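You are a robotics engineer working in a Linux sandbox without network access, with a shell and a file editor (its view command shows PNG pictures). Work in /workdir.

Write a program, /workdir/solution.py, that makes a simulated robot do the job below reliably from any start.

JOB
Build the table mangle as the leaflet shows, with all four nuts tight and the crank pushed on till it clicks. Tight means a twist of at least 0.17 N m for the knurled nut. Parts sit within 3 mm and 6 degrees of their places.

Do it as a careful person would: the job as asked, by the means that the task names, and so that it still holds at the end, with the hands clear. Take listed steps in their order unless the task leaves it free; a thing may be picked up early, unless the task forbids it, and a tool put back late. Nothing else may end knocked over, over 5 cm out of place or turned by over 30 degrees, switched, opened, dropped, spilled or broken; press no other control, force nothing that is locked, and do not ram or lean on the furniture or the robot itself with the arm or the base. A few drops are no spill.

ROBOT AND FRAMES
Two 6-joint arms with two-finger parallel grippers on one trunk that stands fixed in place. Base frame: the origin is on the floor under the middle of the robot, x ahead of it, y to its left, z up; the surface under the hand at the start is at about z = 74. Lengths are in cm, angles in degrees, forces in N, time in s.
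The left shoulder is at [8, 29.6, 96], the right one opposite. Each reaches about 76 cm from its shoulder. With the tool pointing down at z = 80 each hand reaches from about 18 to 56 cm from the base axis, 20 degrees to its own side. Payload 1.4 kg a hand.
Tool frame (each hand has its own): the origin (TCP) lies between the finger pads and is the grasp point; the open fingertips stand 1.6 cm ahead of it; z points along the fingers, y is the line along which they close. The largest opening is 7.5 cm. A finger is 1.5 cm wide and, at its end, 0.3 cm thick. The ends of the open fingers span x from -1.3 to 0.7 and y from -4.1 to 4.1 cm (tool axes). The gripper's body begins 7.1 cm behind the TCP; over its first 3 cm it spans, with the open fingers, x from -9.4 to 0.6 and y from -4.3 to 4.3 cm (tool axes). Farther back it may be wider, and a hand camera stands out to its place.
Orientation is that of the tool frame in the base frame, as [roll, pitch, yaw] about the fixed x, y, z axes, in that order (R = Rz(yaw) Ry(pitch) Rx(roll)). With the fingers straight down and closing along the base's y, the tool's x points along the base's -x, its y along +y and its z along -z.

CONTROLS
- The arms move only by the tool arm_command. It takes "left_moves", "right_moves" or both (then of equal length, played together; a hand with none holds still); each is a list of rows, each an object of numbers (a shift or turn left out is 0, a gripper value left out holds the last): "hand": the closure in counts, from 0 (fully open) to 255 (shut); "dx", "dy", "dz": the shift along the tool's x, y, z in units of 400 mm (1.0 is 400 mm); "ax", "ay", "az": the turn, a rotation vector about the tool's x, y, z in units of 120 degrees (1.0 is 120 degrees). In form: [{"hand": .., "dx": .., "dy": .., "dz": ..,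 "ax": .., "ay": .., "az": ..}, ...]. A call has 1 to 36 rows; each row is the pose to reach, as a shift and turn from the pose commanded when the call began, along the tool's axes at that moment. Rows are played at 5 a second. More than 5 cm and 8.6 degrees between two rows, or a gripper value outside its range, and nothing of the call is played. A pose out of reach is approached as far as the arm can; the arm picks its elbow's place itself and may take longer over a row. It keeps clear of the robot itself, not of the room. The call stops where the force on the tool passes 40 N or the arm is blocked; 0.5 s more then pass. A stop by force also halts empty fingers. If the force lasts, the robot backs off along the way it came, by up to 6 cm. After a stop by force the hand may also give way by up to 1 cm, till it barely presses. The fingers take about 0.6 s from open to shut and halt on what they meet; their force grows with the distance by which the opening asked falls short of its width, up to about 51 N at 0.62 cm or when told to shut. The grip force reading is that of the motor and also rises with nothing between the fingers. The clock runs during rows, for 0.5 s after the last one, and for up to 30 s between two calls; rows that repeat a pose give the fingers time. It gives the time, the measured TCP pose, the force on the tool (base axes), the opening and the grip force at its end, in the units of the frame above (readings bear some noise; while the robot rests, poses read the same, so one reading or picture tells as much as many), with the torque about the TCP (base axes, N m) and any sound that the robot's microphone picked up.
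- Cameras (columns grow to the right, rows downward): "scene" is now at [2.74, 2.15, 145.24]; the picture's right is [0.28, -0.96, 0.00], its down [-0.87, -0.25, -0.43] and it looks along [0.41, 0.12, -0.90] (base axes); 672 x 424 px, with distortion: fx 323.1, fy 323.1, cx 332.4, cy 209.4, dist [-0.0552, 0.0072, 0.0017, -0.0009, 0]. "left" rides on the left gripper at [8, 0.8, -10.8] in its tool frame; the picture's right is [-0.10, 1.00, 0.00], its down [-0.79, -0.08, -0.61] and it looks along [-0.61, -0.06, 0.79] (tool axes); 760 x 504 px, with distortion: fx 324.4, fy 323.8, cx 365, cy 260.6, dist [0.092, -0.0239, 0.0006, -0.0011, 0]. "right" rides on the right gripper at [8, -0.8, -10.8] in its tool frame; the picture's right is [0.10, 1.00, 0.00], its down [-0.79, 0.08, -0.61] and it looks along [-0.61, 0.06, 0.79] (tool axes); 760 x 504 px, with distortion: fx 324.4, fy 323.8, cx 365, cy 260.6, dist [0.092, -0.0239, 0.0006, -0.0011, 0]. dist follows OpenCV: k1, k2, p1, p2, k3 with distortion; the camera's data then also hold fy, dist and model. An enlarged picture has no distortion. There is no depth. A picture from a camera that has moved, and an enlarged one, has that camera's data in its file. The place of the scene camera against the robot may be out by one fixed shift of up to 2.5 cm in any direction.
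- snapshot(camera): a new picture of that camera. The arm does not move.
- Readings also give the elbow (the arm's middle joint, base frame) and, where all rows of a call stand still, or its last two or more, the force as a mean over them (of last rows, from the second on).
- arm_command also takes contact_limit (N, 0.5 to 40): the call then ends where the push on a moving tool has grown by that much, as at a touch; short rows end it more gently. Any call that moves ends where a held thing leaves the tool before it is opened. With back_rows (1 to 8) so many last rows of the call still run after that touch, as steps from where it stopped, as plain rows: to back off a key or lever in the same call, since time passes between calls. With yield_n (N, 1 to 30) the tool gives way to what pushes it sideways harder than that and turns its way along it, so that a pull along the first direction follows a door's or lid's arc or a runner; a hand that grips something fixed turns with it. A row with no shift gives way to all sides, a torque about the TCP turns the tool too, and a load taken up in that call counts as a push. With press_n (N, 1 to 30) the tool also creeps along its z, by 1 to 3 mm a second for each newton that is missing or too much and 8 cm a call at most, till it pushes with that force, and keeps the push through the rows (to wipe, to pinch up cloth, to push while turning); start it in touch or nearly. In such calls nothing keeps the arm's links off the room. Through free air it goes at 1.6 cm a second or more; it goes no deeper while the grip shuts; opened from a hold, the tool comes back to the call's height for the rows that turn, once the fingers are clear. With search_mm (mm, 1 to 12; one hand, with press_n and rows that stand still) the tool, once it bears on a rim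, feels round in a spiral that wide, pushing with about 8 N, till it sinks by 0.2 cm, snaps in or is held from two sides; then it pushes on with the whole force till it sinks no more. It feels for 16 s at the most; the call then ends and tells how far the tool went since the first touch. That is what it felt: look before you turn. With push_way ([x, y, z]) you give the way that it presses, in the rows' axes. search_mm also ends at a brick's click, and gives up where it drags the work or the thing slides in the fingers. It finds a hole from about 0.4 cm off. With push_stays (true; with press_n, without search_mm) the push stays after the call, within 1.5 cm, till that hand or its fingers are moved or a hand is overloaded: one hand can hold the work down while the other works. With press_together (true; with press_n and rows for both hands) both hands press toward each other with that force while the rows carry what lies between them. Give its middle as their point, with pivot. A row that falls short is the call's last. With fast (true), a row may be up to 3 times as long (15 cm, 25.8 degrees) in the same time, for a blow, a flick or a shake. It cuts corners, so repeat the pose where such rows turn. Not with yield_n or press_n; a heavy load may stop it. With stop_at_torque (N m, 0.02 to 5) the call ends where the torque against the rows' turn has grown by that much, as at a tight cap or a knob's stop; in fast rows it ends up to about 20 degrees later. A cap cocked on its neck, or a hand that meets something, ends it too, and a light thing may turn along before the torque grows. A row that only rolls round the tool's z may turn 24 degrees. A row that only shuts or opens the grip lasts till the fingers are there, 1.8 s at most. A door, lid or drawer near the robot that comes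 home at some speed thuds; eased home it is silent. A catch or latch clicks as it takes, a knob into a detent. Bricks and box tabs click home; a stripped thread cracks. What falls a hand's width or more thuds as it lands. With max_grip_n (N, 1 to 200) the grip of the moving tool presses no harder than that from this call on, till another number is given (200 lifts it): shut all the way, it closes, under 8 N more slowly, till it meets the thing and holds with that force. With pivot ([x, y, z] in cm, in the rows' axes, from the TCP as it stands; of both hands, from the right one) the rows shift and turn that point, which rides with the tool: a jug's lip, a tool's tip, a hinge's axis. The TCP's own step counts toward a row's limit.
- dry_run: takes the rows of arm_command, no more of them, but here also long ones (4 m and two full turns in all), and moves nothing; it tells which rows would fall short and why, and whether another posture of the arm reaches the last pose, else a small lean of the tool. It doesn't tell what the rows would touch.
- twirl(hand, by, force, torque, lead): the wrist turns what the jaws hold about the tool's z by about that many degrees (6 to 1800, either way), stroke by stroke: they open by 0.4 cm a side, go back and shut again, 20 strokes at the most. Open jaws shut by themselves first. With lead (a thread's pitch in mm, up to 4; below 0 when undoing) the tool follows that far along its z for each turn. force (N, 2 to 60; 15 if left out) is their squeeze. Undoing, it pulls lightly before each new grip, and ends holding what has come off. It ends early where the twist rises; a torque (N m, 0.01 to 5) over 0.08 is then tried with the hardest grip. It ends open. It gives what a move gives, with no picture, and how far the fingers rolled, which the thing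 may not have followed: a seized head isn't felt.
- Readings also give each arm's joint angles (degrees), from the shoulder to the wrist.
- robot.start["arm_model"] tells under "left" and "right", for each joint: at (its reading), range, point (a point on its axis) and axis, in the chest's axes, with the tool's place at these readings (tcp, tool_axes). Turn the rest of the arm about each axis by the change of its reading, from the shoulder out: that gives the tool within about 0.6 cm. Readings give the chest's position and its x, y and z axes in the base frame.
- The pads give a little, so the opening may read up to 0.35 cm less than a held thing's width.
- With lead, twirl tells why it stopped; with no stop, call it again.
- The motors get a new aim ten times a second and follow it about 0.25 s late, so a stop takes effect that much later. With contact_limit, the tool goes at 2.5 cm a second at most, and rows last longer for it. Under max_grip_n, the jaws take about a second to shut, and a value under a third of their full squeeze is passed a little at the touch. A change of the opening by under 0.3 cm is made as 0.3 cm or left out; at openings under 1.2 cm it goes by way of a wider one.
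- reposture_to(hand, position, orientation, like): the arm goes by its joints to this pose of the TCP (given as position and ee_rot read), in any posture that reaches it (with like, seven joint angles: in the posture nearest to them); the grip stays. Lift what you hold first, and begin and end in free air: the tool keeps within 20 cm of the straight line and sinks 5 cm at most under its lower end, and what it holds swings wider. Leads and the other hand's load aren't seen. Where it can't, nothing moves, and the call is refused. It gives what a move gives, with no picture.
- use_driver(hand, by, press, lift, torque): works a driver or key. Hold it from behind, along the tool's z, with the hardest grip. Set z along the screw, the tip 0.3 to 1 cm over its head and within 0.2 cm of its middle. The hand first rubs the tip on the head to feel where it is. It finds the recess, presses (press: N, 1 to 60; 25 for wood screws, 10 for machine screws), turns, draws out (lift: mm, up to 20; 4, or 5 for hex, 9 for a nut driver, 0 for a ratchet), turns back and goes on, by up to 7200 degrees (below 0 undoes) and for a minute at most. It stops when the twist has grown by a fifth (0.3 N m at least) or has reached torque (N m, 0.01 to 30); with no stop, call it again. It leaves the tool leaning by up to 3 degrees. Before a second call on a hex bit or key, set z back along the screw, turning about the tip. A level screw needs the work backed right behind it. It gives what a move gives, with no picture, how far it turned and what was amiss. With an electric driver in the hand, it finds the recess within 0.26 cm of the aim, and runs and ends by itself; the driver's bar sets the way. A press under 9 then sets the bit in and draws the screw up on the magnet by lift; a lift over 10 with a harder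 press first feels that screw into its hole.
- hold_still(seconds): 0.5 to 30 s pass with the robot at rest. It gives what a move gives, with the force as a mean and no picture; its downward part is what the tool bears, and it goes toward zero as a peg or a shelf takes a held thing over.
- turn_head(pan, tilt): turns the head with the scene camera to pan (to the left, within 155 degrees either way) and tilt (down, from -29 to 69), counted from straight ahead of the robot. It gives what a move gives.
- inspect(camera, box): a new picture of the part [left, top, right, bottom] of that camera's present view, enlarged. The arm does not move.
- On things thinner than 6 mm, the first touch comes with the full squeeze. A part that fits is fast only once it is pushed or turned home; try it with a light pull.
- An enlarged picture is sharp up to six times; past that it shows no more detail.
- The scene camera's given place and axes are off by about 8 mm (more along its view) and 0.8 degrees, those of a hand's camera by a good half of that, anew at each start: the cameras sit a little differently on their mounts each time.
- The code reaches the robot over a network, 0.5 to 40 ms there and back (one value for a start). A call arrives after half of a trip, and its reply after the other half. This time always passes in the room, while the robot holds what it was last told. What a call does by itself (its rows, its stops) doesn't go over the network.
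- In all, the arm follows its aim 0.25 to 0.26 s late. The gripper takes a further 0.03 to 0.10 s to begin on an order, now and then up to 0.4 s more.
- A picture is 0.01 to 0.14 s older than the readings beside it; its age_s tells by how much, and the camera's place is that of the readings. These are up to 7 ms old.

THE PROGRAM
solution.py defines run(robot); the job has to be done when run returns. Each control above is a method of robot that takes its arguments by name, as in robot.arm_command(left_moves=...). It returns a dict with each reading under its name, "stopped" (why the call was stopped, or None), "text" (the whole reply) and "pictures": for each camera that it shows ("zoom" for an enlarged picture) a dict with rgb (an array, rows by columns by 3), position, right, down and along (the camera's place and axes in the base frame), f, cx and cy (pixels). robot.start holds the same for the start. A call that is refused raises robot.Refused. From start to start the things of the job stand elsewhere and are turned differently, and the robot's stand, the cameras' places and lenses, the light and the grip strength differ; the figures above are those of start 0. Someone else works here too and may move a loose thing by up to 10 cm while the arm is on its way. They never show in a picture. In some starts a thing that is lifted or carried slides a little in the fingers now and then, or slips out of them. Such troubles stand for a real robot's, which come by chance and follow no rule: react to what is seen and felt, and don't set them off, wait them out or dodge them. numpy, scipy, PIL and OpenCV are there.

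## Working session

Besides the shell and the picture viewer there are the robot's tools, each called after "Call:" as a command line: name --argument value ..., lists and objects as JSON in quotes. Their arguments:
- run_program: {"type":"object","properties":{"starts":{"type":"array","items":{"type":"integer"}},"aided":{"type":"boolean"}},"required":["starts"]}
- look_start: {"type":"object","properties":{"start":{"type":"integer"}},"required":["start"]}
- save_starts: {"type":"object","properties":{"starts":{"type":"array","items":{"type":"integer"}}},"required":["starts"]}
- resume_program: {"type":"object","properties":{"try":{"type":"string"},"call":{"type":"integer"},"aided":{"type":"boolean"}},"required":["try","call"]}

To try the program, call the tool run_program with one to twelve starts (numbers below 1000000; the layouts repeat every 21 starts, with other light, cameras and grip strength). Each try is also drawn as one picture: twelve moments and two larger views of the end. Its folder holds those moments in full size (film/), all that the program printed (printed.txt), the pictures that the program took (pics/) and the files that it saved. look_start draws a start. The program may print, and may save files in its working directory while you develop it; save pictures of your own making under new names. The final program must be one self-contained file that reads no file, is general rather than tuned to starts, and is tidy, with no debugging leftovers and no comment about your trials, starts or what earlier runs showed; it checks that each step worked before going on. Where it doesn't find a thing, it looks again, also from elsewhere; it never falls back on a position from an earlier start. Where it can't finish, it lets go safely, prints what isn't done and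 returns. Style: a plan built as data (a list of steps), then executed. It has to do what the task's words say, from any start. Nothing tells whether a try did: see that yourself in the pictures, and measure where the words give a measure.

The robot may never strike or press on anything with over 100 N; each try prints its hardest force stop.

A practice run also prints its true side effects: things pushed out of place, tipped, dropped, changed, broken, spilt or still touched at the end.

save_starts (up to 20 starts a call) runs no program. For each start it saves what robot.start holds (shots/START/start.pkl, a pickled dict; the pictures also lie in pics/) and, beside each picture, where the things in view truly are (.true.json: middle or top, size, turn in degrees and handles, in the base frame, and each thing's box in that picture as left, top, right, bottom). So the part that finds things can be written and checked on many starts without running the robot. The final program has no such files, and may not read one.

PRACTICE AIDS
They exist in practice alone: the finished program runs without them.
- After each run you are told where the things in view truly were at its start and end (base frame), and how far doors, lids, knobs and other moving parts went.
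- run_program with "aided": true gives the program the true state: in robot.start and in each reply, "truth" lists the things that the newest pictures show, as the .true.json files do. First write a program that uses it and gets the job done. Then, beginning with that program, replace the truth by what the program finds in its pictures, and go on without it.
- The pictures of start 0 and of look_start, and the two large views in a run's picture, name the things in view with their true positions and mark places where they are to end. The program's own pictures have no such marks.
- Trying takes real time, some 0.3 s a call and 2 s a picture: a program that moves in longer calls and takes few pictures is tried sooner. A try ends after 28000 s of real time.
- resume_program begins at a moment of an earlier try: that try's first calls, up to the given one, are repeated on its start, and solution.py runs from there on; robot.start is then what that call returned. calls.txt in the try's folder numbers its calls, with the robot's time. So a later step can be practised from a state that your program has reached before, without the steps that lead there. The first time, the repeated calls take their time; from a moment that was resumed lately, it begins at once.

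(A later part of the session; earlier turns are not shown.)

```bash
cd /workdir/dev; cat geo.py kin.py
```

```text
import math
import cv2
import numpy as np
from scipy.spatial.transform import Rotation

# ---------------------------------------------------------------- poses

def unit(v):
    v = np.asarray(v, float)
    return v / np.maximum(np.linalg.norm(v, axis=-1, keepdims=True), 1e-12)


def rot(v):
    return cv2.Rodrigues(np.array(v, float))[0]


def rvec(R):
    return Rotation.from_matrix(R[..., :3, :3]).as_rotvec()


def pose(R=None, p=(0, 0, 0)):
    T = np.eye(4)
    if R is not None:
        T[:3, :3] = R[:3, :3]
    T[:3, 3] = p
    return T


def shift(x=0., y=0., z=0.):
    return pose(None, (x, y, z))


def turn_x(deg):
    return pose(rot([math.radians(deg), 0, 0]))


def turn_y(deg):
    return pose(rot([0, math.radians(deg), 0]))


def turn_z(deg):
    return pose(rot([0, 0, math.radians(deg)]))


def inv(T):
    out = np.array(T, float)
    out[..., :3, :3] = np.swapaxes(T[..., :3, :3], -1, -2)
    out[..., :3, 3:] = -out[..., :3, :3] @ T[..., :3, 3:]
    return out


def apply(T, X):
    """Points carried by a pose, or by each of a stack of poses."""
    X = np.asarray(X, float)
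    return X @ np.swapaxes(T[..., :3, :3], -1, -2) + (T[..., None, :3, 3] if X.ndim > 1 else T[..., :3, 3])


def twist(v):
    """Pose from a shift (cm) and a rotation vector (rad)."""
    return pose(rot(v[3:6]), v[:3])


def untwist(T):
    return np.concatenate([T[..., :3, 3], rvec(T)], -1)


def adjoint(T):
    """Carries a small twist from the frame T into the frame that T is given in."""
    R = T[:3, :3]
    return np.block([[R, np.cross(T[:3, 3], R.T).T], [np.zeros((3, 3)), R]])


def stiffness(shifts, turns, frame=None):
    """Information of a pose known to within these spreads (cm, degrees) along the axes of a frame set in it."""
    W = np.diag(np.r_[np.broadcast_to(shifts, 3), np.radians(np.broadcast_to(turns, 3))] ** -2.)
    A = np.eye(6) if frame is None else adjoint(inv(frame))
    return A.T @ W @ A


def between(A, B, step, degrees=360.):
    """Evenly spaced poses from A (left out) to B."""
    distance, angle = gap(A, B)
    n = max(1, math.ceil(max(distance / step, angle / degrees)))
    turn, way = rvec(inv(A) @ B), B[:3, 3] - A[:3, 3]
    return np.array([pose(A[:3, :3] @ rot(turn * k / n), A[:3, 3] + way * k / n) for k in range(1, n + 1)])


def gap(A, B):
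    """Distance (cm) and angle (degrees) between two poses."""
    cosine = (np.sum(A[:3, :3] * B[:3, :3]) - 1) / 2
    return float(np.linalg.norm(A[:3, 3] - B[:3, 3])), math.degrees(math.acos(min(1., max(-1., cosine))))


def heading(v):
    return math.degrees(math.atan2(v[1], v[0]))


def wrap(deg):
    return (deg + 180) % 360 - 180


# ---------------------------------------------------------------- shapes

class Solid:
    """Convex body spanned between two polygons with the same number of corners."""

    def __init__(self, a, b, tag='', drawn=True):
        a, b = np.asarray(a, float), np.asarray(b, float)
        n = len(a)
        self.tag, self.drawn, self.corners = tag, drawn, np.vstack([a, b])
        a1, b1 = np.roll(a, -1, 0), np.roll(b, -1, 0)
        normals = unit(np.vstack([np.cross(b1 - a, b - a1), np.cross(a, a1).sum(0), np.cross(b, b1).sum(0)]))
        points = np.vstack([(a + a1 + b + b1) / 4, a.mean(0), b.mean(0)])
        normals *= np.sign(((points - self.corners.mean(0)) * normals).sum(1))[:, None]
        self.planes = np.c_[normals, -(self.corners @ normals.T).max(0)]
        k = np.arange(n)
        self.edges = np.vstack([np.c_[k, (k + 1) % n, k, k * 0 + n],
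                                np.c_[k + n, (k + 1) % n + n, k, k * 0 + n + 1],
                                np.c_[k, k + n, k, (k - 1) % n]])

    def moved(self, T):
        a, b = np.split(apply(T, self.corners), 2)
        return Solid(a, b, self.tag, self.drawn)


def section(outline, axis, at):
    return np.insert(np.asarray(outline, float), axis, at, axis=1)


def prism(outline, axis, lo, hi, tag='', drawn=True):
    return Solid(section(outline, axis, lo), section(outline, axis, hi), tag, drawn)


def rectangle(u0, u1, v0, v1):
    return np.array([(u0, v0), (u1, v0), (u1, v1), (u0, v1)], float)


def box(x0, x1, y0, y1, z0, z1, tag='', drawn=True):
    return prism(rectangle(x0, x1, y0, y1), 2, z0, z1, tag, drawn)


def circle(r, centre=(0, 0), n=32):
    a = np.arange(n) * 2 * np.pi / n
    return np.c_[np.cos(a), np.sin(a)] * r + centre


def rounded(hu, hv, r):
    a = np.radians([q * 90 + k * 15 for q in range(4) for k in range(7)])
    signs = np.repeat([(1, 1), (-1, 1), (-1, -1), (1, -1)], 7, axis=0)
    return signs * (hu - r, hv - r) + np.c_[np.cos(a), np.sin(a)] * r


def cone(axis, centre, r0, r1, lo, hi, tag='', n=32):
    return Solid(section(circle(r0, centre, n), axis, lo), section(circle(r1, centre, n), axis, hi), tag)


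def rod(axis, centre, r, lo, hi, tag='', bevel=(0, 0), n=32):
    """Cylinder along an axis as a list of solids, with chamfers at its ends."""
    s = np.sign(hi - lo)
    a, b = lo + s * bevel[0], hi - s * bevel[1]
    out = [cone(axis, centre, r, r, a, b, tag, n)]
    if bevel[0]:
        out.append(cone(axis, centre, r - bevel[0], r, lo, a, tag, n))
    if bevel[1]:
        out.append(cone(axis, centre, r, r - bevel[1], b, hi, tag, n))
    return out


def ring(outline, axis, at):
    points = section(outline, axis, at)
    return np.vstack([points, points[:1]])


class Shape:
    """Union of solids with sample points on its edges; wires are extra lines such as the rims of holes."""

    def __init__(self, solids, wires=(), spacing=0.25, layout=None):
        self.solids = solids
        self.planes = np.vstack([s.planes for s in solids])
        self.first = np.cumsum([0] + [len(s.planes) for s in solids[:-1]])
        self.corners = np.vstack([s.corners for s in solids])
        self.centres = np.array([s.corners.mean(0) for s in solids])
        self.radii = np.array([np.linalg.norm(s.corners - c, axis=1).max() for s, c in zip(solids, self.centres)])
        self.lo, self.hi = self.corners.min(0), self.corners.max(0)
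        self.centre = (self.lo + self.hi) / 2
        self.radius = np.linalg.norm(self.corners - self.centre, axis=1).max()
        segments = [np.hstack([s.corners[s.edges[:, 0]], s.corners[s.edges[:, 1]],
                               s.planes[s.edges[:, 2], :3], s.planes[s.edges[:, 3], :3]]) for s in solids if s.drawn]
        segments += [np.hstack([w[:-1], w[1:], np.zeros((len(w) - 1, 6))]) for w in wires]
        tags = [s.tag for s in solids if s.drawn] + ['wire'] * len(wires)
        tags = np.repeat(tags, [len(s) for s in segments])
        segments = np.vstack(segments) if segments else np.zeros((0, 12))
        a, b, n1, n2 = np.split(segments, 4, axis=1)
        if layout is None:
            length = np.linalg.norm(b - a, axis=1)
            marks = np.arange(spacing / 2, length.sum(), spacing)
            index = np.searchsorted(np.cumsum(length), marks)
            long = np.nonzero(length > 1.5 * spacing)[0]
            counts = np.round(length[long] / spacing).astype(int)
            short = length[index] <= 1.5 * spacing
            along = np.r_[1 - (np.cumsum(length)[index] - marks)[short] / length[index[short]],
                          np.concatenate([(np.arange(c) + 0.5) / c for c in counts] + [[]])]
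            index = np.r_[index[short], np.repeat(long, counts)]
            keep = self._exposed(a[index] + along[:, None] * (b - a)[index], unit(b - a)[index], n1[index], n2[index])
            layout = index[keep], along[keep]
        self.layout = index, along = layout
        self.points = a[index] + along[:, None] * (b - a)[index]
        self.tangents, self.n1, self.n2, self.tags = unit(b - a)[index], n1[index], n2[index], tags[index]
        self.wire = ~self.n1.any(1)
        self.smooth = (self.n1 * self.n2).sum(1) > 0.93

    def _exposed(self, points, tangents, n1, n2):
        """Edge samples that are neither buried nor on a flat seam between two solids."""
        keep = np.ones(len(points), bool)
        smooth = (n1 * n2).sum(1) > 0.93
        keep[smooth] = self.distance(points[smooth] + 0.004 * n1[smooth]) > 0
        sharp = np.nonzero(n1.any(1) & ~smooth)[0]
        u, v = n1[sharp], np.cross(tangents[sharp], n1[sharp])
        filled = sum(self.distance(points[sharp] + 0.02 * (math.cos(a) * u + math.sin(a) * v)) < 0
                     for a in (np.arange(24) + 0.5) * np.pi / 12)
        keep[sharp] = (np.abs(filled - 12) > 1) & (filled < 23)
        return keep

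    def distance(self, X):
        """Lower bound of the distance from points to the shape, negative inside."""
        if not len(X):
            return np.zeros(0)
        return np.maximum.reduceat(X @ self.planes[:, :3].T + self.planes[:, 3], self.first, axis=1).min(1)

    def blocks(self, X, eye, grow=-0.015):
        """Which of the points are hidden from the eye by this shape."""
        hidden = np.zeros(len(X), bool)
        ray = eye - X
        reach = (ray * ray).sum(1)
        for solid, centre, radius in zip(self.solids, self.centres, self.radii):
            t = np.clip(((centre - X) * ray).sum(1) / reach, 0, 1)
            near = np.nonzero((np.linalg.norm(X + t[:, None] * ray - centre, axis=1) < radius + abs(grow)) & ~hidden)[0]
            if len(near):
                d = X[near] @ solid.planes[:, :3].T + solid.planes[:, 3] - grow
                rate = ray[near] @ solid.planes[:, :3].T
                rate[rate == 0] = 1e-12
                t = -d / rate
                hidden[near] = np.where(rate < 0, t, 0).max(1).clip(0) < np.where(rate > 0, t, 1).min(1).clip(None, 1)
        return hidden

    def outline(self, eye):
        """Indices of the edge samples in sight of the eye, and which of them lie on a silhouette."""
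        view = eye - self.points
        f1, f2 = (view * self.n1).sum(1) > 0, (view * self.n2).sum(1) > 0
        index = np.nonzero(self.wire | (f1 != f2) | (f1 & f2 & ~self.smooth))[0]
        index = index[~self.blocks(self.points[index], eye)]
        return index, (f1 != f2)[index]


# ---------------------------------------------------------------- pictures

class View:
    """A picture without lens distortion and the pose of its camera."""

    def __init__(self, picture, T=None):
        self.rgb = np.ascontiguousarray(picture['rgb'])
        self.f, self.c = float(picture['f']), np.array([picture['cx'], picture['cy']], float)
        self.size = np.array(self.rgb.shape[1::-1])
        self.valid = np.ones(self.rgb.shape[:2], np.uint8)
        if picture.get('dist') is not None:
            K = np.array([[self.f, 0, self.c[0]], [0, picture.get('fy', self.f), self.c[1]], [0, 0, 1]])
            straight = np.array([[self.f, 0, self.c[0]], [0, self.f, self.c[1]], [0, 0, 1]])
            maps = cv2.initUndistortRectifyMap(K, np.array(picture['dist'], float), None, straight,
                                               tuple(map(int, self.size)), cv2.CV_32FC1)
            self.rgb = cv2.remap(self.rgb, *maps, cv2.INTER_LINEAR, borderMode=cv2.BORDER_REPLICATE)
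            self.valid = cv2.remap(self.valid, *maps, cv2.INTER_NEAREST)
        axes = np.array([picture['right'], picture['down'], picture['along']], float).T
        self.T = pose(Rotation.from_matrix(axes).as_matrix(), picture['position']) if T is None else T
        self.cover, self._smoothed = [], {}

    def pixels(self, Y):
        """Pixels of points given in the camera's frame."""
        return Y[..., :2] / np.maximum(Y[..., 2:], 0.3) * self.f + self.c

    def project(self, X):
        return self.pixels(apply(inv(self.T), X))

    def inside(self, uv, border=2):
        ok = ((uv >= border) & (uv < self.size - 1 - border)).all(-1)
        ij = np.clip(uv, 0, self.size - 1).astype(int)
        return ok & (self.valid[ij[..., 1], ij[..., 0]] > 0)

    def on_plane(self, uv, z):
        """Where the rays of pixels meet the level plane at height z."""
        uv = np.asarray(uv, float)
        ray = np.concatenate([(uv - self.c) / self.f, np.ones(uv.shape[:-1] + (1,))], -1) @ self.T[:3, :3].T
        return self.T[:3, 3] + ray * ((z - self.T[2, 3]) / np.minimum(ray[..., 2:], -1e-3))

    def tones(self, blur):
        """Log brightness and two log colour ratios, smoothed."""
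        if blur not in self._smoothed:
            log = np.log(cv2.GaussianBlur(self.rgb.astype(np.float32), (0, 0), blur) + 14)
            mix = np.array([[0.35, 0.45, 0.2], [1.1, -1.1, 0], [0.45, 0.45, -0.9]], np.float32)
            self._smoothed[blur] = log @ mix.T
        return self._smoothed[blur]

    def mask(self, shape, T):
        """Silhouette of a shape at the pose T."""
        out = np.zeros(self.rgb.shape[:2], np.uint8)
        M = inv(self.T) @ T
        for solid in shape.solids:
            Y = apply(M, solid.corners)
            if Y[:, 2].max() > 0.5:
                cv2.fillConvexPoly(out, cv2.convexHull(np.round(self.pixels(Y) * 8).astype(np.int32)), 1, shift=3)
        return out


def sample(image, uv):
    uv = uv.astype(np.float32)
    return cv2.remap(image, uv[..., 0], uv[..., 1], cv2.INTER_LINEAR, borderMode=cv2.BORDER_REPLICATE)


class Trace:
    """The edges of a shape in one view, each with the image edges found across it."""

    def __init__(self, view, shape, T, reach, cover=(), most=500):
        M = inv(view.T) @ T
        index, contour = shape.outline(inv(M)[:3, 3])
        Y = apply(M, shape.points[index])
        uv = view.pixels(Y)
        step = view.pixels(Y + 0.05 * shape.tangents[index] @ M[:3, :3].T) - uv
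        ok = (Y[:, 2] > 2) & view.inside(uv) & (np.linalg.norm(step, axis=1) * Y[:, 2] > 0.01 * view.f)
        for other, U, grow in list(cover) + view.cover:
            k = np.nonzero(ok)[0]
            ok[k] = ~other.blocks(apply(inv(U) @ T, shape.points[index[k]]), apply(inv(U), view.T[:3, 3]), grow)
        k = np.nonzero(ok)[0]
        if len(k) > most:
            k = k[np.linspace(0, len(k) - 1, most).astype(int)]
        self.view, self.index, self.contour, self.uv = view, index[k], contour[k], uv[k]
        self.points, self.n = shape.points[self.index], len(k)
        if not self.n:
            return
        along = unit(step[k])
        self.normal = along[:, ::-1] * (1, -1)
        self.scale = view.f / np.median(Y[k, 2])
        pitch = max(1., reach * self.scale / 24)
        half = max(3, int(reach * self.scale / pitch) + 2)
        offsets = np.arange(-half, half + 1) * pitch
        grid = self.uv[:, None] + offsets[None, :, None] * self.normal[:, None]
        image = view.tones(0.9 if pitch < 1.6 else 1.8 if pitch < 3.2 else 3.5)
        profile = sum(sample(image, grid + s * 2.2 * pitch * along[:, None]) for s in (-1, 0, 1)) / 3
        slope = np.linalg.norm(profile[:, 2:] - profile[:, :-2], axis=2)
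        a, b, c = slope[:, :-2], slope[:, 1:-1], slope[:, 2:]
        peak = np.where((b > a) & (b >= c), b, 0)
        best = np.argsort(-peak, axis=1)[:, :5]
        fraction = 0.5 * (a - c) / np.minimum(a - 2 * b + c, -1e-6)
        self.found = offsets[2:-2][best] + pitch * np.take_along_axis(fraction, best, 1).clip(-0.5, 0.5)
        strength = np.take_along_axis(peak, best, 1)
        self.strength = strength ** 2 / (strength ** 2 + 0.12 ** 2)

    def offsets(self, M, points=None):
        """How far each sample lies across its edge when the shape is at M in the camera's frame."""
        Y = apply(M, self.points if points is None else points)
        return ((self.view.pixels(Y) - self.uv) * self.normal).sum(1), Y

    def match(self, offsets, sigma):
        """Soft assignment: residual (pixels) and weight of each sample."""
        residual = self.found - offsets[:, None]
        w = self.strength * np.exp(-0.5 * (residual / sigma) ** 2)
        total = w.sum(1)
        return (w * residual).sum(1) / (total + 1e-9), total / (total + 0.12)

    def jacobian(self, M, Y):
        """Change of the offsets with a small motion of the shape in its own frame."""
        g = np.c_[self.normal, -(self.normal * Y[:, :2]).sum(1) / Y[:, 2]] * (self.view.f / Y[:, 2:]) @ M[:3, :3]
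        return np.c_[g, np.cross(self.points, g)]

    def equations(self, M, sigma, weights=1.):
        """Normal equations for a small motion of the shape in its own frame."""
        offsets, Y = self.offsets(M)
        residual, weight = self.match(offsets, sigma)
        weight, J = weight * weights / sigma ** 2, self.jacobian(M, Y)
        return J.T @ (J * weight[:, None]), J.T @ (weight * residual)

    def support(self, M, sigma):
        """For each sample, how well an image edge bears it out (0 to 1)."""
        residual = self.found - self.offsets(M)[0][:, None]
        return (self.strength * np.exp(-0.5 * (residual / sigma) ** 2)).max(1)


def fit_pose(views, shape, T, reaches, prior=None, cover=(), most=500):
    """Slides the shape's edges onto the image edges. prior is (pose, 6x6 information in the shape's frame)."""
    anchor, hold = prior if prior else (T, stiffness(3, 20))
    information = hold
    for reach in reaches:
        traces = [t for t in (Trace(v, shape, T, reach, cover, most) for v in views) if t.n > 5]
        for width in (0.6, 0.45, 0.35, 0.25, 0.2):
            information, pull = hold.copy(), hold @ untwist(inv(T) @ anchor)
            for t in traces:
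                H, g = t.equations(inv(t.view.T) @ T, max(1., width * reach * t.scale), min(1., 40 / t.n))
                information, pull = information + H, pull + g
            T = T @ twist(np.linalg.solve(information, pull))
    return T, information


def edge_score(views, shape, T, tolerance, cover=(), most=500):
    """Mean support of the shape's visible edges, silhouettes counting double, and their number."""
    total = count = 0.
    for view in views:
        t = Trace(view, shape, T, 2.5 * tolerance, cover, most)
        if t.n:
            w = 0.5 + 0.5 * t.contour
            total += w @ t.support(inv(view.T) @ T, max(1., tolerance * t.scale))
            count += w.sum()
    return total / max(count, 1e-9), count
from geo import *

# ---------------------------------------------------------------- the arms

SIDES = {'left': 1, 'right': -1}
RANGES = np.array([[-148, 173], [-88, 118], [2, 175], [-88, 88], [2, 178], [-118, 118]], float)
UPPER_ARM, FOREARM, WRIST = 26.4, math.hypot(24.5, 6), 7.4
TOOL_DOWN = pose(np.diag([-1., 1, -1]))
FULL_OPENING, TIP = 7.5, 1.55
# Cross sections of a finger: z, back edge x, inner and outer y counted from the pad.
FINGER = [(1.47, -0.1, 0, 0.2), (1.45, -0.39, 0, 0.25), (0.6, -1.19, 0, 0.39), (-0.4, -2.04, 0, 0.58),
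          (-1.4, -2.87, 0, 0.81), (-2.2, -3.66, 0.1, 1.12), (-3.1, -4.5, 0.15, 1.52), (-4.2, -5.91, 0.25, 1.98),
          (-5.1, -8.2, 0.29, 2.34)]
FINGER_FRONT = 0.64


def foot(side):
    """Where the arm's first axis stands, at the shoulder's height."""
    return np.array([6., 30 * SIDES[side], 96])


def tool(yaw=0., lean=0., roll=0., at=(0, 0, 0)):
    """Tool pose: fingers down, leaned forward about the closing line, rolled sideways, then yawed."""
    return shift(*at) @ turn_z(yaw) @ turn_y(-lean) @ turn_x(roll) @ TOOL_DOWN


def spin(axis, angle):
    R = np.zeros(np.shape(angle) + (3, 3))
    i, j = (axis + 1) % 3, (axis + 2) % 3
    R[..., axis, axis] = 1
    R[..., i, i] = R[..., j, j] = np.cos(angle)
    R[..., j, i] = np.sin(angle)
    R[..., i, j] = -R[..., j, i]
    return R


def chain(side, q):
    """Tool poses for joint angles in degrees (any leading shape), and centres of balls that wrap the arm."""
    s, a = SIDES[side], np.radians(q)
    base = spin(2, -s * a[..., 0])
    upper = base @ spin(1, a[..., 1])
    fore = upper @ spin(1, a[..., 2])
    wrist = fore @ spin(1, a[..., 3])
    R = wrist @ spin(0, -s * a[..., 4]) @ spin(1, a[..., 5]) @ np.array([[1., 0, 0], [0, 0, -s], [0, s, 0]])
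    elbow = foot(side) + 2 * base[..., 0] + UPPER_ARM * upper[..., 2]
    fourth = elbow + fore @ np.array([-6, 0, 24.5])
    fifth = fourth + WRIST * wrist[..., 2]
    T = np.zeros(R.shape[:-2] + (4, 4))
    T[..., :3, :3], T[..., :3, 3], T[..., 3, 3] = R, fifth + R @ np.array([4.4, 0, 16.63]), 1
    balls = [elbow, fourth, fifth, fifth - 3.5 * wrist[..., 0], fifth - 7 * wrist[..., 0], fifth + 4.5 * R[..., 2]]
    balls += [elbow + fore @ np.array([-6, 0, k]) for k in (6., 12., 18.)] + [elbow - 9 * upper[..., 2]]
    return T, np.stack(balls, -2)


def solve_joints(side, T):
    """Joint angles for tool poses (any leading shape), and the room left to the nearest limit in degrees."""
    s = SIDES[side]
    x, z = T[..., :3, 0], T[..., :3, 2]
    wrist = T[..., :3, 3] - 16.63 * z - 4.4 * x - foot(side)
    azimuth = np.arctan2(wrist[..., 1], wrist[..., 0])
    out = np.stack([np.cos(azimuth), np.sin(azimuth), 0 * azimuth], -1)
    across = np.stack([-np.sin(azimuth), np.cos(azimuth), 0 * azimuth], -1)
    pitch = np.arctan2((z * out).sum(-1), z[..., 2])
    r = np.hypot(wrist[..., 0], wrist[..., 1]) - 2 - WRIST * np.sin(pitch)
    h = wrist[..., 2] - WRIST * np.cos(pitch)
    span = np.hypot(r, h)
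    bend = np.arccos(np.clip((span ** 2 - UPPER_ARM ** 2 - FOREARM ** 2) / (2 * UPPER_ARM * FOREARM), -1, 1))
    q2 = np.arctan2(r, h) - np.arctan2(FOREARM * np.sin(bend), UPPER_ARM + FOREARM * np.cos(bend))
    q3 = bend + math.atan2(6, 24.5)
    x0 = out * np.cos(pitch)[..., None] - np.sin(pitch)[..., None] * (0, 0, 1)
    q6 = -s * np.arctan2((np.cross(x0, x) * z).sum(-1), (x0 * x).sum(-1))
    q5 = np.arccos(np.clip(-s * (z * across).sum(-1), -1, 1))
    q = wrap(np.degrees(np.stack([-s * azimuth, q2, q3, pitch - q2 - q3, q5, q6], -1)))
    room = np.minimum(q - RANGES[:, 0], RANGES[:, 1] - q).min(-1)
    return q, np.minimum(room, 8 * (UPPER_ARM + FOREARM - span))


def fingers(opening):
    solids = []
    for s in (1, -1):
        cuts = [section(rectangle(back, FINGER_FRONT, s * (opening / 2 + inner), s * (opening / 2 + outer)), 2, z)
                for z, back, inner, outer in FINGER]
        solids += [Solid(a, b, 'finger') for a, b in zip(cuts, cuts[1:])]
        solids.append(box(-9.4, 0.64, s * (opening / 2 + 0.3), s * (opening / 2 + 2.5), -6.6, -5.1, drawn=False))
    solids.append(box(-9.4, 0.64, -4.3, 4.3, -8.6, -5.9, drawn=False))
    return solids


def skin(solids, spacing):
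    """Points that cover the surfaces of some solids."""
    points = []
    for solid in solids:
        a, b = np.split(solid.corners, 2)
        size = [np.linalg.norm(d, axis=-1).max() for d in (b - a, np.roll(solid.corners, 1, 0)[1:len(a)] - a[1:],
                                                           np.diff(b, axis=0))]
        for t in np.linspace(0, 1, math.ceil(size[0] / spacing) + 1):
            rim = a + t * (b - a)
            inward = np.linalg.norm(rim - rim.mean(0), axis=1).max()
            for k in np.linspace(1, 0, math.ceil(inward / spacing) + 1) if t in (0, 1) else [1]:
                loop = rim.mean(0) + k * (rim - rim.mean(0))
                u = np.linspace(0, 1, math.ceil(2 * k * max(size[1:]) / spacing) + 1)[:, None, None]
                points.append((loop + u * (np.roll(loop, 1, 0) - loop)).reshape(-1, 3))
    points = np.vstack(points)
    cells = np.round(points / spacing).astype(int)
    outermost = np.argsort(-np.linalg.norm(points - points.mean(0), axis=1))
    return points[outermost[np.unique(cells[outermost], axis=0, return_index=True)[1]]]
```

```bash
cd /workdir/dev; cat parts.py space.py
```

```text
from kin import *

# ---------------------------------------------------------------- the parts

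TABLE = 74.
CHEEK, STUD, BOARD_PEG = 12.6, 2.92, 7.04
POST_TOP, SPACER_TOP, STUD_TOP, BRACKET_TOP = 15.9, 19., 21.4, 8.
HALF_TURN = [np.eye(4), turn_z(180)]


def frame_shape():
    solids = [prism(rounded(15, 7.42, 1.95), 2, 0, 0.98, 'base')]
    for sx in (1, -1):
        x = sx * CHEEK
        solids.append(prism([(-6.2, 0.98), (6.2, 0.98), (3.98, 5.25), (-3.98, 5.25)], 0, x - 0.97, x + 0.97, 'foot'))
        solids.append(box(sx * 10.22, sx * 10.52, -2.91, 2.91, 0.98, 1.38, 'guide'))
        for sy in (1, -1):
            post = [(0.87, 5.25), (3.98, 5.25), (3.98, 15.47), (3.68, POST_TOP), (1.1, POST_TOP), (0.87, 15.4)]
            bracket = [(3.98, 3.2), (9.4, 7.27), (9.4, BRACKET_TOP), (3.98, BRACKET_TOP)]
            solids.append(prism(np.array(post) * (sy, 1), 0, x - 0.97, x + 0.97, 'post'))
            solids.append(prism(np.array(bracket) * (sy, 1), 0, x - 0.77, x + 0.77, 'bracket'))
            solids.append(box(sx * 7.1, sx * 10.52, sy * 2.91, sy * 3.21, 0.98, 1.38, 'guide'))
            solids += rod(2, (x, sy * STUD), 0.64, POST_TOP, SPACER_TOP, 'spacer')
            solids += rod(2, (x, sy * STUD), 0.28, SPACER_TOP, STUD_TOP, 'stud', (0, 0.1))
            solids += rod(2, (x, sy * BOARD_PEG), 0.36, BRACKET_TOP, 9.55, 'peg', (0, 0.14))
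    return Shape(solids, spacing=0.2)


def bearing_solids(back, face):
    """Block with two flanges and a round seat in one face."""
    r, depth = 0.83, 0.37
    ys = np.linspace(-1, 1, 7) * math.sqrt(r * r - (r - depth) ** 2)
    zs = np.r_[face, face - np.sign(face - back) * (np.sqrt(r * r - ys ** 2) - r + depth), face]
    solids = []
    for x0, x1, half in ((-1.1, 1.1, 0.82), (1.1, 1.5, 1.4), (-1.5, -1.1, 1.4)):
        y = np.r_[-half, ys, half]
        solids += [prism([(y[i], back), (y[i + 1], back), (y[i + 1], zs[i + 1]), (y[i], zs[i])], 0, x0, x1)
                   for i in range(8)]
    return solids


def roller_shape(long_end):
    solids = rod(0, (0, 0), 2.5, -10.8, 10.8, 'body', (0.2, 0.2)) + rod(0, (0, 0), 0.8, -10.8, -14.4, 'shaft', (0, 0.12))
    if long_end:
        solids += rod(0, (0, 0), 0.8, 10.8, 15.1, 'shaft') + rod(0, (0, 0), 0.6, 15.1, 17.2, 'shaft', (0, 0.12))
    else:
        solids += rod(0, (0, 0), 0.8, 10.8, 14.4, 'shaft', (0, 0.12))
    return Shape(solids, [ring(circle(1.7), 0, s * 10.8) for s in (1, -1)], spacing=0.2)


def rail_shape():
    x = np.linspace(-11.4, 11.4, 17)
    arch = np.r_[np.c_[x, 3.8 - 2.93 * (x / 11.4) ** 2], [(11.4, 0), (-11.4, 0)]]
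    solids = [box(s * 11.4, s * 13.8, -4.1, 4.1, 0, 0.72, 'plate') for s in (1, -1)] + [prism(arch, 1, -0.72, 0.72)]
    holes = [ring(circle(0.36, (a * CHEEK, b * STUD)), 2, 0.72) for a in (1, -1) for b in (1, -1)]
    return Shape(solids, holes, spacing=0.15)


def crank_shape():
    solids = rod(0, (0, 0), 1.3, 0, 2.4, 'hub') + [box(1.4, 2.2, -0.8, 0.8, -6.5, 0, 'arm')]
    return Shape(solids + rod(0, (0, -5.5), 1.1, 2.2, 8.5, 'handle'), [ring(circle(0.62), 0, 0)], spacing=0.12)


def pinches(centres, closing, width, leans, depths=(0.65,), cost=0.):
    """Grips as (tool pose in the part's frame, width, cost). closing turns the tool about the centre."""
    return [(shift(*centre) @ closing @ tool(0, lean) @ shift(0.05, 0, -depth), width, cost + 0.3 * i + 0.4 * j)
            for i, centre in enumerate(centres) for lean in leans for j, depth in enumerate(depths)]


class Kind:
    """A sort of part: its shape, the turns that leave it unchanged, its grips and the sides it can lie on."""

    def __init__(self, name, count, shape, turns, grips=(), ups=((0, 0, 1),), spare=1.6, force=200):
        self.name, self.count, self.shape, self.turns = name, count, shape, np.array(turns)
        self.grips, self.widths, self.costs = (np.array([g[k] for g in grips]) for k in range(3))
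        self.ups, self.spare, self.force = unit(ups), spare, force
        self.skin = skin(shape.solids, 0.9)


ANY_LEAN, SOME_LEAN = range(-170, 181, 10), range(-30, 46, 5)
ABOUT_X, ABOUT_Z = [turn_x(a) for a in range(0, 360, 15)], [turn_z(a) for a in range(0, 360, 15)]
ALONG = [(x, 0) for x in (0, 2, -2, 4, -4)]
STRAIGHT, ACROSS = np.eye(4), turn_z(90)
BLOCK_UPS = [(0, 0, 1), (0, 1, 0), (1, 0, 0), (0, 0, -1)]

FRAME = Kind('frame', 1, frame_shape(), HALF_TURN,
             [g for s in (1, -1) for g in
              pinches([(CHEEK, s * 2.4, z) for z in (9, 12, 14.5)], ACROSS, 2., range(-80, 81, 10), (0.,)) +
              pinches([(CHEEK, s * 7, 6.8)], ACROSS, 1.6, range(-80, 81, 10), (0.3,)) +
              pinches([(CHEEK, s * 2.43, z) for z in (9, 12, 14.5)], STRAIGHT, 3.1, range(-80, 81, 10), (0.2,), 0.5)],
             spare=1.2)
PAN = Kind('drip pan', 1, Shape([Solid(section(rounded(9.8, 2.55, 0.75), 2, 0), section(rounded(10, 2.75, 0.75), 2, 2))],
                                [ring(rounded(9.8, 2.55, 0.55), 2, 2)], spacing=0.15),
           HALF_TURN, pinches([(x, y, 1.2) for x, y in ALONG], STRAIGHT, 5.4, SOME_LEAN), spare=1.8, force=20)
WOOD = Kind('wooden bearing', 2, Shape(bearing_solids(0, 2.2), spacing=0.07), HALF_TURN,
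            pinches([(0, 0, 1.3), (0, 0, 0.9)], ACROSS, 3., ANY_LEAN, (0.65, 1.)) +
            pinches([(1.1, 0, 1.1)], STRAIGHT, 2.8, ANY_LEAN, (0.65, 1.), 1.), BLOCK_UPS)
BRASS = Kind('brass bearing', 2, Shape(bearing_solids(3, 0) + rod(2, (0, 0), 0.49, 3, 4.2, bevel=(0, 0.12)), spacing=0.07),
             HALF_TURN, pinches([(0, 0, 2.), (0, 0, 1.5)], ACROSS, 3., ANY_LEAN, (0.65, 1.)) +
             pinches([(1.1, 0, 1.6)], STRAIGHT, 2.8, ANY_LEAN, (0.65, 1.), 1.), BLOCK_UPS[:3])
DRIVE_ROLLER = Kind('drive roller', 1, roller_shape(True), ABOUT_X,
                    pinches([(x, 0, 0) for x in (0.3, 1.8, -1.2)], STRAIGHT, 5., SOME_LEAN, (0.,)))
TOP_ROLLER = Kind('top roller', 1, roller_shape(False), ABOUT_X + [turn_z(180) @ T for T in ABOUT_X],
                  pinches([(x, 0, 0) for x in (0, 1.5, -1.5)], STRAIGHT, 5., SOME_LEAN, (0.,)))
SPRING = Kind('spring', 2, Shape(rod(2, (0, 0), 0.88, 0, 2.6), [ring(circle(0.65), 2, z) for z in (0, 2.6)], spacing=0.06),
              ABOUT_Z + [shift(z=2.6) @ turn_x(180) @ T for T in ABOUT_Z],
              pinches([(0, 0, 1.7), (0, 0, 1.3)], STRAIGHT, 1.8, range(-90, 91, 10), (0.5, 0.9)), [(0, 0, 1), (1, 0, 0)])
RAIL = Kind('top rail', 1, rail_shape(), HALF_TURN, pinches([(x, y, 2.7) for x, y in ALONG], STRAIGHT, 1.45, SOME_LEAN))
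NUT = Kind('knurled nut', 4, Shape(rod(2, (0, 0), 0.8, 0, 0.6) + rod(2, (0, 0), 1.18, 0.6, 1.6),
                                   [ring(circle(0.3), 2, z) for z in (0, 1.6)], spacing=0.06),
           ABOUT_Z, pinches([(0, 0, 1.1)], STRAIGHT, 2.35, ANY_LEAN, (0.65, 1.)),
           [(0, 0, 1), (0.47, 0, 0.88), (1, 0, 0), (0, 0, -1)])
BOARD = Kind('feed board', 2, Shape([box(-13.8, 13.8, -2.4, 2.4, 0, 1.2)],
                                    [ring(circle(0.44, (s * CHEEK, 0)), 2, 1.2) for s in (1, -1)], spacing=0.15),
             HALF_TURN, pinches([(x, y, 0.75) for x, y in ALONG], STRAIGHT, 4.8, SOME_LEAN, (0.95, 1.25)))
CRANK = Kind('crank', 1, crank_shape(), [np.eye(4)],
             [g for a in (90, -90) for flip in HALF_TURN
              for g in pinches([(0.9, 0, 0)], turn_x(a) @ flip, 2.6, SOME_LEAN, (0.6,))], [(0, 1, 0), (0, -1, 0)])
PARTS = [FRAME, PAN, WOOD, DRIVE_ROLLER, TOP_ROLLER, BRASS, SPRING, RAIL, NUT, BOARD, CRANK]

PEG_BOARD = Kind('peg board', 1, Shape([box(-13, 13, -5.5, 5.5, 0, 0.9)]), HALF_TURN)
CRADLE = Kind('cradle', 1, Shape([box(-7, 7, -7.5, 7.5, 0, 0.8)]), HALF_TURN)


class Thing:
    """A thing in the room. A fitted part has a place in the frame's coordinates and moves with it."""

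    def __init__(self, kind, T):
        self.kind, self.shape, self.T, self.place = kind, kind.shape, T, None

    @property
    def centre(self):
        return apply(self.T, self.shape.centre)
from parts import *

# ---------------------------------------------------------------- free space

CELL, CORNER, CELLS = 0.2, np.array([-40., -90.]), (720, 1040)
ROBOT_BODY = Shape([box(-4, 16, -42, 42, 79, 85), cone(2, (0, 0), 5, 5, 85, 152)] +
                   [cone(2, foot(side)[:2], 4.5, 4.5, 85, 99) for side in SIDES])


def cell_of(X):
    ij = np.round((X[..., :2] - CORNER) / CELL).astype(int)
    return np.clip(ij[..., 0], 0, CELLS[0] - 1), np.clip(ij[..., 1], 0, CELLS[1] - 1)


def stamp(heights, shape, T):
    """Raises a height map to the top of a shape."""
    for solid in shape.solids:
        corners = apply(T, solid.corners)
        (i0, i1), (j0, j1) = cell_of(np.array([corners.min(0) - CELL, corners.max(0) + CELL]))
        x, y = np.ogrid[i0:i1 + 1, j0:j1 + 1]
        top, bottom = np.inf, -np.inf
        for a, b, c, d in solid.planes @ inv(T):
            z = (CELL / 2 * math.hypot(a, b) - d - a * (x * CELL + CORNER[0]) - b * (y * CELL + CORNER[1]))
            if c >= 0:
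                top = np.minimum(top, z / max(c, 1e-6))
            else:
                bottom = np.maximum(bottom, z / min(c, -1e-6))
        top = np.where(top >= bottom, np.minimum(top, corners[:, 2].max()), 0)
        heights[i0:i1 + 1, j0:j1 + 1] = np.maximum(heights[i0:i1 + 1, j0:j1 + 1], top)


def disc(radius):
    n = int(radius + 0.5)
    return (np.hypot(*np.ogrid[-n:n + 1, -n:n + 1]) <= radius + 0.3).astype(np.uint8)


class Relief:
    """Height map of the table and of some shapes on it."""

    def __init__(self, items):
        self.heights = np.full(CELLS, TABLE, np.float32)
        for shape, T in items:
            stamp(self.heights, shape, T)
        self._swollen = {}

    def under(self, X, radius):
        """The greatest height within a radius of each point."""
        pool = 1 if radius < 1.5 else 4
        if radius not in self._swollen:
            heights = self.heights.reshape(CELLS[0] // pool, pool, -1, pool).max((1, 3))
            self._swollen[radius] = cv2.dilate(heights, disc(radius / CELL / pool))
        i, j = cell_of(X)
        return self._swollen[radius][i // pool, j // pool]

    def clear(self, X, radius, above=None):
        """Whether balls about the points (last but one axis) all stay above the relief."""
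        return (X[..., 2] - (radius if above is None else above) > self.under(X, radius)).all(-1)


def line_of(a, b, pace):
    """Steps from a to b, both included, none longer than pace in any coordinate."""
    return np.linspace(a, b, max(1, math.ceil(np.max(np.abs(b - a) / pace))) + 1)


def find_route(a, b, free, pace, spread, rng, tries=500):
    """Corners of a short route from a to b along which free holds, or None."""
    def open_between(p, q):
        steps = line_of(p, q, pace)[1:-1]
        return not len(steps) or (free(steps[::3]).all() and free(steps).all())

    def length(route):
        return np.linalg.norm(np.diff(route, axis=0) / pace, axis=1).sum()

    if open_between(a, b):
        return [a, b]
    trees = [([a], [0]), ([b], [0])]
    for n in range(tries):
        centres = a + rng.uniform(-0.1, 1.1, (24, 1)) * (b - a)
        samples = centres + rng.normal(size=centres.shape) * spread * (0.3 + min(1.5, n / 60))
        samples = samples[free(samples)]
        if not len(samples):
            continue
        joined = []
        for nodes, parents in trees:
            nearest = np.argsort(np.linalg.norm((np.array(nodes) - samples[0]) / pace, axis=1))[:2]
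            parent = next((k for k in nearest if open_between(nodes[k], samples[0])), None)
            if parent is not None:
                nodes.append(samples[0])
                parents.append(parent)
                branch, k = [samples[0]], parent
                while k:
                    branch, k = branch + [nodes[k]], parents[k]
                joined.append(branch + [nodes[0]])
        if len(joined) == 2:
            route = joined[0][::-1] + joined[1][1:]
            break
    else:
        return None
    for _ in range(40):
        if len(route) == 2:
            break
        k = rng.integers(1, len(route) - 1)
        middle = route[k] + rng.uniform(0.1, 0.6) * (route[k - 1] + rng.uniform() * (route[k + 1] - route[k - 1]) - route[k])
        for shorter in (route[:k] + route[k + 1:], route[:k] + [middle] + route[k + 1:]):
            changed = shorter[k - 1:k + 1 + len(shorter) - len(route) + 1]
            if length(shorter) < length(route) and all(map(open_between, changed, changed[1:])):
                route = shorter
                break
    return route
```

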